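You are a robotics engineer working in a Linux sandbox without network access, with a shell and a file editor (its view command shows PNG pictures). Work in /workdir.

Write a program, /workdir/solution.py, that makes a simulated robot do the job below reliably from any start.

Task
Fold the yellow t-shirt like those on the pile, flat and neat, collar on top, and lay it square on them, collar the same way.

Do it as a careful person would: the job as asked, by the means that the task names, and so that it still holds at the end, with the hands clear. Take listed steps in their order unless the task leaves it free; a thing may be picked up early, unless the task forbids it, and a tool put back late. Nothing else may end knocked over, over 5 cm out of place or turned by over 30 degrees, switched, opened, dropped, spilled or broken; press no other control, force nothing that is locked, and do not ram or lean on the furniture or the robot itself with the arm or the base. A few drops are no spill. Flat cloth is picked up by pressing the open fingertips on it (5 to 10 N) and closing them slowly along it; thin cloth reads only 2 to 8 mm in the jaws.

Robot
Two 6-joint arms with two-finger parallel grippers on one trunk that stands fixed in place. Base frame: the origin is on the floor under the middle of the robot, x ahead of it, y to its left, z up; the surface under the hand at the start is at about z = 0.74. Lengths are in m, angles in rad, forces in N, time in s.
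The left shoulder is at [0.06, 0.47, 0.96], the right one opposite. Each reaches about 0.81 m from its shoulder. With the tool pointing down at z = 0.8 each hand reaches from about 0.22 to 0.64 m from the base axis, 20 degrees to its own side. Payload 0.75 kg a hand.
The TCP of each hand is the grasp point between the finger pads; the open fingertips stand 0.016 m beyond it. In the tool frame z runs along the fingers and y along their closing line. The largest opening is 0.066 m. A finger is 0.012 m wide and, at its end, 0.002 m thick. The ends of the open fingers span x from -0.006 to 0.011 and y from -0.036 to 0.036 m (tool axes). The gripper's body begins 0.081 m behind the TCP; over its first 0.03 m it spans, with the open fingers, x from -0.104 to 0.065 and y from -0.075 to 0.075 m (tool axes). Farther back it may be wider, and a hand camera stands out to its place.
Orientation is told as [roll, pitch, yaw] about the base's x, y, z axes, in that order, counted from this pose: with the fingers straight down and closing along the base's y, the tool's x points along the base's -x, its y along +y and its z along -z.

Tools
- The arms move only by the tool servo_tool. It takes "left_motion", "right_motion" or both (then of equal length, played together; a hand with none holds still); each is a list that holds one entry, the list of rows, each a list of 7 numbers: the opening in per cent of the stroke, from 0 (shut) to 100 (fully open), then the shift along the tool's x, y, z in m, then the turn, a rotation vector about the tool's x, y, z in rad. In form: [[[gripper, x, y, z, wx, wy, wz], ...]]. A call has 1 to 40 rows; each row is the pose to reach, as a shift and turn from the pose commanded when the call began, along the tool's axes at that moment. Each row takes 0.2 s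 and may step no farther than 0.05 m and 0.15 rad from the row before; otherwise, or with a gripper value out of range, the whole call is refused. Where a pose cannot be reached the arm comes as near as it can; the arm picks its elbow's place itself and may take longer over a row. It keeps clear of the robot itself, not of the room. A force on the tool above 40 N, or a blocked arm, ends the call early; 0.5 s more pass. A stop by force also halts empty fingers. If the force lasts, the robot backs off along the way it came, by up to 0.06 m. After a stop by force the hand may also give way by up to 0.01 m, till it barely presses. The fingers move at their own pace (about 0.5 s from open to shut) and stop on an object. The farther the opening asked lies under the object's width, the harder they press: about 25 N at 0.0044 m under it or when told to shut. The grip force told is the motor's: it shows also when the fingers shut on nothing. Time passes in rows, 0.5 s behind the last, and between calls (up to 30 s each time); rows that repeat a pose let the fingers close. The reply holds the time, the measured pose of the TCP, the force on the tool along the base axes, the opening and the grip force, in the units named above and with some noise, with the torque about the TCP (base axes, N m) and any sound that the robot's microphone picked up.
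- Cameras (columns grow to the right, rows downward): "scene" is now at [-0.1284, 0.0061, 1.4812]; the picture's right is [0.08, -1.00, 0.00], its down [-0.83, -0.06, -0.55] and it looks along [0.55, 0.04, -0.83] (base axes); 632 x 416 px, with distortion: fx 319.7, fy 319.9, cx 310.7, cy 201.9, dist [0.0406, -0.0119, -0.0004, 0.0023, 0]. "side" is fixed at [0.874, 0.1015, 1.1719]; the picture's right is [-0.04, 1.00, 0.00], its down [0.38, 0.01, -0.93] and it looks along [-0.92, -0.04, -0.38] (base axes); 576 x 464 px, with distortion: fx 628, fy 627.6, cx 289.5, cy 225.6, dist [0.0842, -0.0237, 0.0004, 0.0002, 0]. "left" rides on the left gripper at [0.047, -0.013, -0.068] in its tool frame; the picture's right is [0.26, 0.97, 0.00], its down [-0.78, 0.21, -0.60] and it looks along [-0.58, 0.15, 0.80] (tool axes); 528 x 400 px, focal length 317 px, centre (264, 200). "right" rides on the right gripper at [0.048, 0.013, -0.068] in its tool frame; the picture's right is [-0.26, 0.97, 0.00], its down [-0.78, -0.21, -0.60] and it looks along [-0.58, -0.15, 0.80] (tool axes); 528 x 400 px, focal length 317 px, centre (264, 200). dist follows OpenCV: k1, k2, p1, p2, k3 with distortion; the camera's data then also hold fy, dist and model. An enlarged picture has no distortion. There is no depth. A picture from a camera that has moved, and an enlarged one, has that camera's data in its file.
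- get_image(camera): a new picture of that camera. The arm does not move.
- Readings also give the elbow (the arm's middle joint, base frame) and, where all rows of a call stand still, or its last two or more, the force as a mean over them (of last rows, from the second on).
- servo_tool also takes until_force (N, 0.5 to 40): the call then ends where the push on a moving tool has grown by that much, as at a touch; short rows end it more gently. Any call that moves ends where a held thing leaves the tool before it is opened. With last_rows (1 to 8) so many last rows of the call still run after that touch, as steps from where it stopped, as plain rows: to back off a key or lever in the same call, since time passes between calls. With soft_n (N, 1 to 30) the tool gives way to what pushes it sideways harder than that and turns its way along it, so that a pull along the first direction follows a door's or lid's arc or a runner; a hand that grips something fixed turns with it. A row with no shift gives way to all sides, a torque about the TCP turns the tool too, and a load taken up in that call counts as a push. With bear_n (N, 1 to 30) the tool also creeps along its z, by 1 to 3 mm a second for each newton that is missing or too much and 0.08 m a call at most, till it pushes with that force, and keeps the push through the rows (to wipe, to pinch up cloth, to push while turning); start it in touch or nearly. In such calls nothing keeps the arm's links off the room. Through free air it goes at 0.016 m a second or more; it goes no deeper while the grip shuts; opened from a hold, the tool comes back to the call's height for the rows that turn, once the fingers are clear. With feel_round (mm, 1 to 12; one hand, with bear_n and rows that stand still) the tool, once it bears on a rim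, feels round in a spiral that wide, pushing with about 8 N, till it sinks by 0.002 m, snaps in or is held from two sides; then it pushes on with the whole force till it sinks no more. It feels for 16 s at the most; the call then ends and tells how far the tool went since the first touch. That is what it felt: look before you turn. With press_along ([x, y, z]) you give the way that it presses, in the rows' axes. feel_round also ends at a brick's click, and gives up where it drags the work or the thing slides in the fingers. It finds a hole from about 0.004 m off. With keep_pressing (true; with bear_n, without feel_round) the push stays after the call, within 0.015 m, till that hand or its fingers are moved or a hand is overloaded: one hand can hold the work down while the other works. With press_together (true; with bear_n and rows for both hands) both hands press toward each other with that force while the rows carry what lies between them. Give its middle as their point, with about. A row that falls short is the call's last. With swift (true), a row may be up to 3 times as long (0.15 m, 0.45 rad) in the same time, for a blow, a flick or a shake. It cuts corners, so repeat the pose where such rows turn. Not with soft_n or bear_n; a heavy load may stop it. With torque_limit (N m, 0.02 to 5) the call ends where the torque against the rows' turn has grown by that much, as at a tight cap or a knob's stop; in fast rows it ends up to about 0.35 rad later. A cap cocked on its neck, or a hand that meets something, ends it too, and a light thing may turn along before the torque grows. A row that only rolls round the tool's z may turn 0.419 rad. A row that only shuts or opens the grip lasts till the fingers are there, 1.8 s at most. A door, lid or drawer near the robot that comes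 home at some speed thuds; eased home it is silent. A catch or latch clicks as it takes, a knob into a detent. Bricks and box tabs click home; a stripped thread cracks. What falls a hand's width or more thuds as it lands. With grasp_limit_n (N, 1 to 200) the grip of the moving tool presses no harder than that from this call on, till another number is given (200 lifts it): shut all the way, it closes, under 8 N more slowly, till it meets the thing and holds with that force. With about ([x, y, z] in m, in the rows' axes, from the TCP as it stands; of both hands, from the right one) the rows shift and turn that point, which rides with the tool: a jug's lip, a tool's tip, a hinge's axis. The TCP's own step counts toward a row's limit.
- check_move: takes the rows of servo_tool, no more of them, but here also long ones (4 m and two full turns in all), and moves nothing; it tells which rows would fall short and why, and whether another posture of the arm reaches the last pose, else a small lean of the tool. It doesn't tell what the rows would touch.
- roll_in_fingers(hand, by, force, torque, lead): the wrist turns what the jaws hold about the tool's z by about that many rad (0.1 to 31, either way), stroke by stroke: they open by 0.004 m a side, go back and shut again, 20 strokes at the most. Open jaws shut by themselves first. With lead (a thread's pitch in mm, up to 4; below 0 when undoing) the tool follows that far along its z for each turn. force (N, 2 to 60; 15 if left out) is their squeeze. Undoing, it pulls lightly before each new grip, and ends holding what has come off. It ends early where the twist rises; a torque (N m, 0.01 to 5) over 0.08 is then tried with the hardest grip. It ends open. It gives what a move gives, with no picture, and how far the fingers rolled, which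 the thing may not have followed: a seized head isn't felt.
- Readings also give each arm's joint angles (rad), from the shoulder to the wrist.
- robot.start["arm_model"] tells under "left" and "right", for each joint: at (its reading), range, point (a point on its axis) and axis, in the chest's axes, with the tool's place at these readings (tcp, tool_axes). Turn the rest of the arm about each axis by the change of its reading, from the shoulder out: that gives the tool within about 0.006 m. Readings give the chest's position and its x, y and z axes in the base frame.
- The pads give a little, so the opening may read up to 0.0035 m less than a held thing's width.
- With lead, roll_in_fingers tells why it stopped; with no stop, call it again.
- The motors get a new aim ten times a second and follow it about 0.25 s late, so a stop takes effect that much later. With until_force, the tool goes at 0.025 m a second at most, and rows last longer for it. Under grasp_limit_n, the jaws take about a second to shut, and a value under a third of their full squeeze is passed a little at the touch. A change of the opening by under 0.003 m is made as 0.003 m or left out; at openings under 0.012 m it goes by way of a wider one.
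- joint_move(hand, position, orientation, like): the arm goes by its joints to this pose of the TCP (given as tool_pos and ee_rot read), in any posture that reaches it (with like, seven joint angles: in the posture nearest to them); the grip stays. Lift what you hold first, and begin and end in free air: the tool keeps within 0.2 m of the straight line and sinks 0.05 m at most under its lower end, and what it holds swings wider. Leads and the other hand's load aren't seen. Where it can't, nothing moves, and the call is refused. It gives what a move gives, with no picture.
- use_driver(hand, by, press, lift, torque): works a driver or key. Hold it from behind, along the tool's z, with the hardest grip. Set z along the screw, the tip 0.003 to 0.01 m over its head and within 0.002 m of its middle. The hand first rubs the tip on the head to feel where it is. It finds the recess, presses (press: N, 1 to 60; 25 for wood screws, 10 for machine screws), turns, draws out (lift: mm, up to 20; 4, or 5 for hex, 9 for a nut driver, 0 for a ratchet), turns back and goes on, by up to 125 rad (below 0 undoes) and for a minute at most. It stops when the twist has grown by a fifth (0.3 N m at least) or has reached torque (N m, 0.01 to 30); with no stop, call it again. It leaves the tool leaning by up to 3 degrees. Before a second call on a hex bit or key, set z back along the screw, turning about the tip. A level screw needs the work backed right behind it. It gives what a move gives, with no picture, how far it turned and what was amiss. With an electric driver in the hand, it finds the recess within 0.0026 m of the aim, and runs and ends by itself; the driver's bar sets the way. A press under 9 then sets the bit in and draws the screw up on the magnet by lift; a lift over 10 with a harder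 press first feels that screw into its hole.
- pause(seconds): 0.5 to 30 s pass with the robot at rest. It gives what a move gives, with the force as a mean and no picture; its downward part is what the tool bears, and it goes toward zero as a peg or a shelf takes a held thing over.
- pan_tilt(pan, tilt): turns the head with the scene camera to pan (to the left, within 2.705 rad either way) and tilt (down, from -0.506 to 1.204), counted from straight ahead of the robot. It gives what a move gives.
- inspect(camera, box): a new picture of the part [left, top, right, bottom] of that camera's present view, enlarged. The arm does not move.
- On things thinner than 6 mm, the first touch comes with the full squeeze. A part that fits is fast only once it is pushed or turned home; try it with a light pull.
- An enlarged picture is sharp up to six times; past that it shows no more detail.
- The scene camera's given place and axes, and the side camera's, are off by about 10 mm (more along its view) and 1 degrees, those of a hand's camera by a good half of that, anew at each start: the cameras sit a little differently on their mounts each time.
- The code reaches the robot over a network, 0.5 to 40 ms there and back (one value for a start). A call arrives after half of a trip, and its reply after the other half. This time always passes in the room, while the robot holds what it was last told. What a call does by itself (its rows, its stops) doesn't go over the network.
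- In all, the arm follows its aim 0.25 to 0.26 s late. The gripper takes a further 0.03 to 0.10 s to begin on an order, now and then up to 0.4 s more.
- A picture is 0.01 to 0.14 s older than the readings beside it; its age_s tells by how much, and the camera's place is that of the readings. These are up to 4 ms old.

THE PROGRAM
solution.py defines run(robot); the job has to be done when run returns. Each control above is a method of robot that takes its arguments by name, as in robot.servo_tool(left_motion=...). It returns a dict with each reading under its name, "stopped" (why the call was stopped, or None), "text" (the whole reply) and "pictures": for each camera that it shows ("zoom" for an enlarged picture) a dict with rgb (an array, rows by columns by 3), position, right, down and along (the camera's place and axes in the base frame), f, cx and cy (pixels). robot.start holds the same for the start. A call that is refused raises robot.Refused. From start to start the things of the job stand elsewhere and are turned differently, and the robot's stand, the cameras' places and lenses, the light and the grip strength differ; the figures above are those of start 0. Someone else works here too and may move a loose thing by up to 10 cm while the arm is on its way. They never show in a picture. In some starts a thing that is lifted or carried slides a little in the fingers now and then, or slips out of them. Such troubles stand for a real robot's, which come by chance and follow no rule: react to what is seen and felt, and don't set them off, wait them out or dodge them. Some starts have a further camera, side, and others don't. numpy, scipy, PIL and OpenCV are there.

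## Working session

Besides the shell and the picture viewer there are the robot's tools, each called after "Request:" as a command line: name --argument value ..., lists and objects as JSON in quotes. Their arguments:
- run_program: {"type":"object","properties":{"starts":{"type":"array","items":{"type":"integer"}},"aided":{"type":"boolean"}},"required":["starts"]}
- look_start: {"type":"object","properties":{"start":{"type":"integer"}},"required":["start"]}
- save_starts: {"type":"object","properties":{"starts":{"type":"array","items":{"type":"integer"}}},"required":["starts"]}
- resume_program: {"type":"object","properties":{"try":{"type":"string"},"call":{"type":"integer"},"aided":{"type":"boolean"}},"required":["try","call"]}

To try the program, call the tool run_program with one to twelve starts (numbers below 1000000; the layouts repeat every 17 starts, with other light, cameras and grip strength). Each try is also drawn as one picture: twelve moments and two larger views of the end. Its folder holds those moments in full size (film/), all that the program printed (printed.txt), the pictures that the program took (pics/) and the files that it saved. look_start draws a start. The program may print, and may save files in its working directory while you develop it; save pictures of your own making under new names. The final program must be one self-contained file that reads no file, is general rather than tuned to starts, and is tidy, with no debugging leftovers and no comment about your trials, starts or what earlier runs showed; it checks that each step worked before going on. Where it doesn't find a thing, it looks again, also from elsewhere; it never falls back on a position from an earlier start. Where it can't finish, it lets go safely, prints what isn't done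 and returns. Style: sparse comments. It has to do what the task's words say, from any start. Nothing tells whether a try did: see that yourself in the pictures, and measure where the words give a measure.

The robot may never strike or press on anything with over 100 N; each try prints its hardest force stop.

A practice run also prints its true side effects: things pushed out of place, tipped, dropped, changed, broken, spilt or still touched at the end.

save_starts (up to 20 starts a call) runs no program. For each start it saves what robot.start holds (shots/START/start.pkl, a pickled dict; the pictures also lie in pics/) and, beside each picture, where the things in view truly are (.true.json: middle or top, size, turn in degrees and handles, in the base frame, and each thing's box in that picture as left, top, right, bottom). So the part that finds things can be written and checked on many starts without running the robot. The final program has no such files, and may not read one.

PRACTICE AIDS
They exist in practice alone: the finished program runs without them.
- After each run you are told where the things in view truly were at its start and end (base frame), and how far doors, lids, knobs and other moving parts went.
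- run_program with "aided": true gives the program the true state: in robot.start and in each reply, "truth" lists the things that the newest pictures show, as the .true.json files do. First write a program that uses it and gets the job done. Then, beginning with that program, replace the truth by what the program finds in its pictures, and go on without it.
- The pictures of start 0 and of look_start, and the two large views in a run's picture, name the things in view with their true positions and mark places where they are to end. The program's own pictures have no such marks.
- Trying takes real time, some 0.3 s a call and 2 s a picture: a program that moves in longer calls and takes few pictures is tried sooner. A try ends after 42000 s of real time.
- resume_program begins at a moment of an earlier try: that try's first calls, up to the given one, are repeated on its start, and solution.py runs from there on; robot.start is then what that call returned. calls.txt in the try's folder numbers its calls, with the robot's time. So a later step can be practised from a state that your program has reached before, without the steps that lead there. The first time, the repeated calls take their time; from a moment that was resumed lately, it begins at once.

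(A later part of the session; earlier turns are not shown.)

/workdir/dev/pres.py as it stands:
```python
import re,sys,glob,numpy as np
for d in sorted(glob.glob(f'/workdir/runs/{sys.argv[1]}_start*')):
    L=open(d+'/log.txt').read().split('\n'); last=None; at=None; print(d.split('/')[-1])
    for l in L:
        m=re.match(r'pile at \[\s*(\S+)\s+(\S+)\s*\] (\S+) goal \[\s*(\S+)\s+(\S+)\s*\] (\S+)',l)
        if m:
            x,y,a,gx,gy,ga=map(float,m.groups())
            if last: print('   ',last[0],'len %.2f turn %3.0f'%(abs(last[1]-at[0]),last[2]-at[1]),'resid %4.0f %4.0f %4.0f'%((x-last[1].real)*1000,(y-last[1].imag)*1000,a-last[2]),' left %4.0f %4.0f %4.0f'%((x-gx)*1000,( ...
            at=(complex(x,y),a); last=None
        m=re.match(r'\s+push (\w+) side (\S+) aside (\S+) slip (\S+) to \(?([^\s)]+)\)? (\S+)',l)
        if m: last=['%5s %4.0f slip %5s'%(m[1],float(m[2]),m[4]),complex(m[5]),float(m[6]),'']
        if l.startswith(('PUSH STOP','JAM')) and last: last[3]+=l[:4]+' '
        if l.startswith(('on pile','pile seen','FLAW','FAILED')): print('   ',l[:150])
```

Request:
run_program --starts '[100,101,102,103,104,105,106,107,108,109,110,111]' --aided true

```text
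start 100: the program ran to its end; ended at 228 s after 270 calls; force stops 2, the hardest at 40 N; side effects: none; picture: runs/026_start100/film.png
truly, at the start (base frame, m): yellow t-shirt middle [0.389, 0.153, 0.768], its own corners (two of the hem, then the upper outer ends) [[0.327, 0.173, 0.742], [0.352, 0.085, 0.742], [0.381, 0.056, 0.741], [0.349, 0.237, 0.741]], the middle of its top edge [0.488, 0.128, 0.742], 21% lying open; folded white t-shirt middle [0.45, -0.369, 0.771], turned -99.0 degrees; folded green t-shirt middle [0.448, -0.371, 0.75], turned -102.0 degrees
truly, at the end (base frame, m): yellow t-shirt middle [0.437, -0.371, 0.795], its own corners (two of the hem, then the upper outer ends) [[0.546, -0.354, 0.798], [0.5, -0.41, 0.794], [0.423, -0.427, 0.79], [0.446, -0.392, 0.786]], the middle of its top edge [0.549, -0.365, 0.795], 29% lying open; folded white t-shirt middle [0.444, -0.366, 0.771], turned -100.0 degrees; folded green t-shirt middle [0.451, -0.376, 0.75], turned -99.0 degrees
[ WARN:0@1165.440] global loadsave.cpp:1063 imwrite_ Unsupported depth image for selected encoder is fallbacked to CV_8U.
Not quite done: the folded shirt is not the size of the others

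start 101: the program ran to its end; ended at 197 s after 229 calls; force stops 0; side effects: none; picture: runs/026_start101/film.png
truly, at the start (base frame, m): yellow t-shirt middle [0.478, 0.121, 0.768], its own corners (two of the hem, then the upper outer ends) [[0.421, 0.152, 0.742], [0.43, 0.061, 0.742], [0.454, 0.028, 0.741], [0.453, 0.211, 0.741]], the middle of its top edge [0.571, 0.079, 0.742], 20% lying open; folded white t-shirt middle [0.46, -0.297, 0.771], turned -101.0 degrees; folded green t-shirt middle [0.459, -0.297, 0.75], turned -103.0 degrees
truly, at the end (base frame, m): yellow t-shirt middle [0.601, 0.022, 0.756], its own corners (two of the hem, then the upper outer ends) [[0.665, 0.038, 0.747], [0.677, -0.037, 0.76], [0.597, 0.017, 0.75], [0.627, -0.004, 0.768]], the middle of its top edge [0.712, -0.001, 0.742], 27% lying open; folded white t-shirt middle [0.46, -0.297, 0.771], turned -101.0 degrees; folded green t-shirt middle [0.459, -0.297, 0.75], turned -103.0 degrees
[ WARN:0@1743.064] global loadsave.cpp:1063 imwrite_ Unsupported depth image for selected encoder is fallbacked to CV_8U.
Setback: the pile would not slide up to the shirt
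Not done: the shirt is not folded on the pile in its place; the pile would not slide up to the shirt

start 102: the program ran to its end; ended at 227 s after 265 calls; force stops 1, the hardest at 40 N; side effects: none; picture: runs/026_start102/film.png
truly, at the start (base frame, m): yellow t-shirt middle [0.356, 0.144, 0.768], its own corners (two of the hem, then the upper outer ends) [[0.292, 0.159, 0.742], [0.325, 0.073, 0.742], [0.356, 0.047, 0.741], [0.308, 0.224, 0.741]], the middle of its top edge [0.456, 0.128, 0.742], 20% lying open
truly, at the end (base frame, m): yellow t-shirt middle [0.487, -0.409, 0.797], its own corners (two of the hem, then the upper outer ends) [[0.595, -0.398, 0.79], [0.585, -0.485, 0.799], [0.467, -0.377, 0.791], [0.501, -0.371, 0.791]], the middle of its top edge [0.584, -0.44, 0.796], 26% lying open; folded white t-shirt middle [0.494, -0.416, 0.771], turned -100.0 degrees; folded green t-shirt middle [0.494, -0.423, 0.75], turned -100.0 degrees
[ WARN:0@1480.235] global loadsave.cpp:1063 imwrite_ Unsupported depth image for selected encoder is fallbacked to CV_8U.
Done: the folded shirt lies on the pile.

start 103: the program ran to its end; ended at 216 s after 253 calls; force stops 1, the hardest at 40 N; side effects: none; picture: runs/026_start103/film.png
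truly, at the start (base frame, m): yellow t-shirt middle [0.31, 0.059, 0.768], its own corners (two of the hem, then the upper outer ends) [[0.25, 0.085, 0.742], [0.266, -0.005, 0.742], [0.292, -0.036, 0.741], [0.278, 0.146, 0.741]], the middle of its top edge [0.406, 0.024, 0.742], 20% lying open
truly, at the end (base frame, m): yellow t-shirt middle [0.401, -0.452, 0.797], its own corners (two of the hem, then the upper outer ends) [[0.479, -0.382, 0.791], [0.479, -0.44, 0.801], [0.388, -0.516, 0.796], [0.353, -0.441, 0.796]], the middle of its top edge [0.494, -0.397, 0.793], 28% lying open; folded white t-shirt middle [0.407, -0.446, 0.771], turned -61.0 degrees; folded green t-shirt middle [0.402, -0.452, 0.75], turned -62.0 degrees
[ WARN:0@1643.288] global loadsave.cpp:1063 imwrite_ Unsupported depth image for selected encoder is fallbacked to CV_8U.
Done: the folded shirt lies on the pile.

start 104: the program ran to its end; ended at 178 s after 212 calls; force stops 0; side effects: none; picture: runs/026_start104/film.png
truly, at the start (base frame, m): yellow t-shirt middle [0.432, 0.026, 0.768], its own corners (two of the hem, then the upper outer ends) [[0.381, 0.067, 0.742], [0.372, -0.024, 0.742], [0.389, -0.061, 0.741], [0.424, 0.119, 0.741]], the middle of its top edge [0.515, -0.033, 0.742], 21% lying open; folded white t-shirt middle [0.43, -0.359, 0.771], turned -68.0 degrees; folded green t-shirt middle [0.428, -0.356, 0.75], turned -70.0 degrees
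truly, at the end (base frame, m): yellow t-shirt middle [0.423, -0.361, 0.797], its own corners (two of the hem, then the upper outer ends) [[0.505, -0.308, 0.797], [0.513, -0.374, 0.796], [0.406, -0.418, 0.795], [0.429, -0.366, 0.805]], the middle of its top edge [0.513, -0.301, 0.799], 27% lying open; folded white t-shirt middle [0.424, -0.355, 0.771], turned -67.0 degrees; folded green t-shirt middle [0.424, -0.356, 0.75], turned -69.0 degrees
[ WARN:0@1157.774] global loadsave.cpp:1063 imwrite_ Unsupported depth image for selected encoder is fallbacked to CV_8U.
Done: the folded shirt lies on the pile.

start 105: the program ran to its end; ended at 216 s after 247 calls; force stops 0; side effects: none; picture: runs/026_start105/film.png
truly, at the start (base frame, m): yellow t-shirt middle [0.407, 0.063, 0.768], its own corners (two of the hem, then the upper outer ends) [[0.342, 0.072, 0.742], [0.383, -0.01, 0.742], [0.417, -0.033, 0.741], [0.351, 0.139, 0.741]], the middle of its top edge [0.508, 0.058, 0.742], 20% lying open; folded white t-shirt middle [0.476, -0.321, 0.771], turned -75.0 degrees; folded green t-shirt middle [0.474, -0.312, 0.75], turned -78.0 degrees
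truly, at the end (base frame, m): yellow t-shirt middle [0.47, -0.33, 0.796], its own corners (two of the hem, then the upper outer ends) [[0.561, -0.311, 0.796], [0.555, -0.363, 0.803], [0.485, -0.408, 0.809], [0.491, -0.335, 0.793]], the middle of its top edge [0.568, -0.311, 0.797], 29% lying open; folded white t-shirt middle [0.471, -0.321, 0.771], turned -81.0 degrees; folded green t-shirt middle [0.483, -0.314, 0.75], turned -81.0 degrees
[ WARN:0@1740.070] global loadsave.cpp:1063 imwrite_ Unsupported depth image for selected encoder is fallbacked to CV_8U.
Done: the folded shirt lies on the pile.

start 106: the program ran to its end; ended at 201 s after 227 calls; force stops 0; side effects: none; picture: runs/026_start106/film.png
truly, at the start (base frame, m): yellow t-shirt middle [0.335, 0.037, 0.768], its own corners (two of the hem, then the upper outer ends) [[0.276, 0.066, 0.742], [0.288, -0.025, 0.742], [0.313, -0.057, 0.741], [0.307, 0.126, 0.741]], the middle of its top edge [0.429, -0.002, 0.742], 20% lying open; folded white t-shirt middle [0.412, -0.398, 0.771], turned -75.0 degrees; folded green t-shirt middle [0.411, -0.389, 0.75], turned -77.0 degrees
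truly, at the end (base frame, m): yellow t-shirt middle [0.411, -0.406, 0.797], its own corners (two of the hem, then the upper outer ends) [[0.491, -0.373, 0.794], [0.504, -0.421, 0.795], [0.405, -0.443, 0.79], [0.367, -0.347, 0.798]], the middle of its top edge [0.517, -0.383, 0.787], 28% lying open; folded white t-shirt middle [0.42, -0.409, 0.771], turned -79.0 degrees; folded green t-shirt middle [0.422, -0.403, 0.75], turned -79.0 degrees
[ WARN:0@1716.592] global loadsave.cpp:1063 imwrite_ Unsupported depth image for selected encoder is fallbacked to CV_8U.
Done: the folded shirt lies on the pile.

start 107: the program ran to its end; ended at 215 s after 251 calls; force stops 0; side effects: none; picture: runs/026_start107/film.png
truly, at the start (base frame, m): yellow t-shirt middle [0.369, -0.013, 0.768], its own corners (two of the hem, then the upper outer ends) [[0.304, -0.004, 0.742], [0.344, -0.087, 0.742], [0.378, -0.11, 0.741], [0.314, 0.062, 0.741]], the middle of its top edge [0.47, -0.02, 0.742], 21% lying open
truly, at the end (base frame, m): yellow t-shirt middle [0.382, -0.496, 0.795], its own corners (two of the hem, then the upper outer ends) [[0.481, -0.488, 0.8], [0.439, -0.512, 0.8], [0.371, -0.502, 0.786], [0.378, -0.532, 0.805]], the middle of its top edge [0.489, -0.521, 0.786], 28% lying open; folded white t-shirt middle [0.387, -0.497, 0.771], turned -108.0 degrees; folded green t-shirt middle [0.387, -0.498, 0.75], turned -108.0 degrees
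[ WARN:0@1816.125] global loadsave.cpp:1063 imwrite_ Unsupported depth image for selected encoder is fallbacked to CV_8U.
Done: the folded shirt lies on the pile.

start 108: the program ran to its end; ended at 210 s after 245 calls; force stops 0; side effects: none; picture: runs/026_start108/film.png
truly, at the start (base frame, m): yellow t-shirt middle [0.37, 0.004, 0.768], its own corners (two of the hem, then the upper outer ends) [[0.32, 0.046, 0.742], [0.31, -0.045, 0.742], [0.326, -0.083, 0.741], [0.364, 0.097, 0.741]], the middle of its top edge [0.452, -0.056, 0.742], 21% lying open; folded white t-shirt middle [0.399, -0.386, 0.771], turned -114.0 degrees; folded green t-shirt middle [0.397, -0.377, 0.75], turned -116.0 degrees
truly, at the end (base frame, m): yellow t-shirt middle [0.392, -0.386, 0.796], its own corners (two of the hem, then the upper outer ends) [[0.491, -0.379, 0.793], [0.456, -0.425, 0.793], [0.368, -0.396, 0.786], [0.383, -0.353, 0.786]], the middle of its top edge [0.495, -0.434, 0.783], 29% lying open; folded white t-shirt middle [0.397, -0.389, 0.771], turned -114.0 degrees; folded green t-shirt middle [0.399, -0.384, 0.75], turned -113.0 degrees
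[ WARN:0@1700.382] global loadsave.cpp:1063 imwrite_ Unsupported depth image for selected encoder is fallbacked to CV_8U.
Done: the folded shirt lies on the pile.

start 109: the program ran to its end; ended at 208 s after 249 calls; force stops 2, the hardest at 40 N; side effects: none; picture: runs/026_start109/film.png
truly, at the start (base frame, m): yellow t-shirt middle [0.435, 0.064, 0.768], its own corners (two of the hem, then the upper outer ends) [[0.379, 0.097, 0.742], [0.384, 0.006, 0.742], [0.407, -0.028, 0.741], [0.413, 0.155, 0.741]], the middle of its top edge [0.527, 0.02, 0.742], 21% lying open
truly, at the end (base frame, m): yellow t-shirt middle [0.385, -0.46, 0.796], its own corners (two of the hem, then the upper outer ends) [[0.477, -0.463, 0.797], [0.425, -0.519, 0.799], [0.347, -0.476, 0.788], [0.375, -0.5, 0.811]], the middle of its top edge [0.491, -0.494, 0.784], 28% lying open; folded white t-shirt middle [0.386, -0.466, 0.771], turned -117.0 degrees; folded green t-shirt middle [0.388, -0.462, 0.75], turned -116.0 degrees
[ WARN:0@1176.401] global loadsave.cpp:1063 imwrite_ Unsupported depth image for selected encoder is fallbacked to CV_8U.
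Done: the folded shirt lies on the pile.

start 110: the program ran to its end; ended at 218 s after 246 calls; force stops 1, the hardest at 40 N; side effects: none; picture: runs/026_start110/film.png
truly, at the start (base frame, m): yellow t-shirt middle [0.367, -0.008, 0.768], its own corners (two of the hem, then the upper outer ends) [[0.302, -0.014, 0.742], [0.361, -0.085, 0.742], [0.399, -0.099, 0.741], [0.296, 0.053, 0.741]], the middle of its top edge [0.468, 0.01, 0.742], 21% lying open
truly, at the end (base frame, m): yellow t-shirt middle [0.501, -0.38, 0.796], its own corners (two of the hem, then the upper outer ends) [[0.574, -0.297, 0.792], [0.575, -0.386, 0.796], [0.514, -0.467, 0.806], [0.501, -0.388, 0.795]], the middle of its top edge [0.614, -0.346, 0.783], 30% lying open; folded white t-shirt middle [0.508, -0.368, 0.771], turned -74.0 degrees; folded green t-shirt middle [0.523, -0.362, 0.75], turned -74.0 degrees
[ WARN:0@1585.245] global loadsave.cpp:1063 imwrite_ Unsupported depth image for selected encoder is fallbacked to CV_8U.
Done: the folded shirt lies on the pile.

start 111: the program ran to its end; ended at 202 s after 227 calls; force stops 0; side effects: none; picture: runs/026_start111/film.png
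truly, at the start (base frame, m): yellow t-shirt middle [0.437, 0.112, 0.768], its own corners (two of the hem, then the upper outer ends) [[0.377, 0.139, 0.742], [0.393, 0.048, 0.742], [0.42, 0.017, 0.741], [0.404, 0.2, 0.741]], the middle of its top edge [0.533, 0.078, 0.742], 20% lying open; folded white t-shirt middle [0.387, -0.295, 0.771], turned -66.0 degrees; folded green t-shirt middle [0.384, -0.294, 0.75], turned -68.0 degrees
truly, at the end (base frame, m): yellow t-shirt middle [0.388, -0.287, 0.797], its own corners (two of the hem, then the upper outer ends) [[0.454, -0.221, 0.789], [0.469, -0.282, 0.797], [0.361, -0.333, 0.794], [0.361, -0.222, 0.795]], the middle of its top edge [0.487, -0.238, 0.785], 29% lying open; folded white t-shirt middle [0.394, -0.284, 0.771], turned -67.0 degrees; folded green t-shirt middle [0.392, -0.288, 0.75], turned -67.0 degrees
[ WARN:0@1619.966] global loadsave.cpp:1063 imwrite_ Unsupported depth image for selected encoder is fallbacked to CV_8U.
Done: the folded shirt lies on the pile.
```

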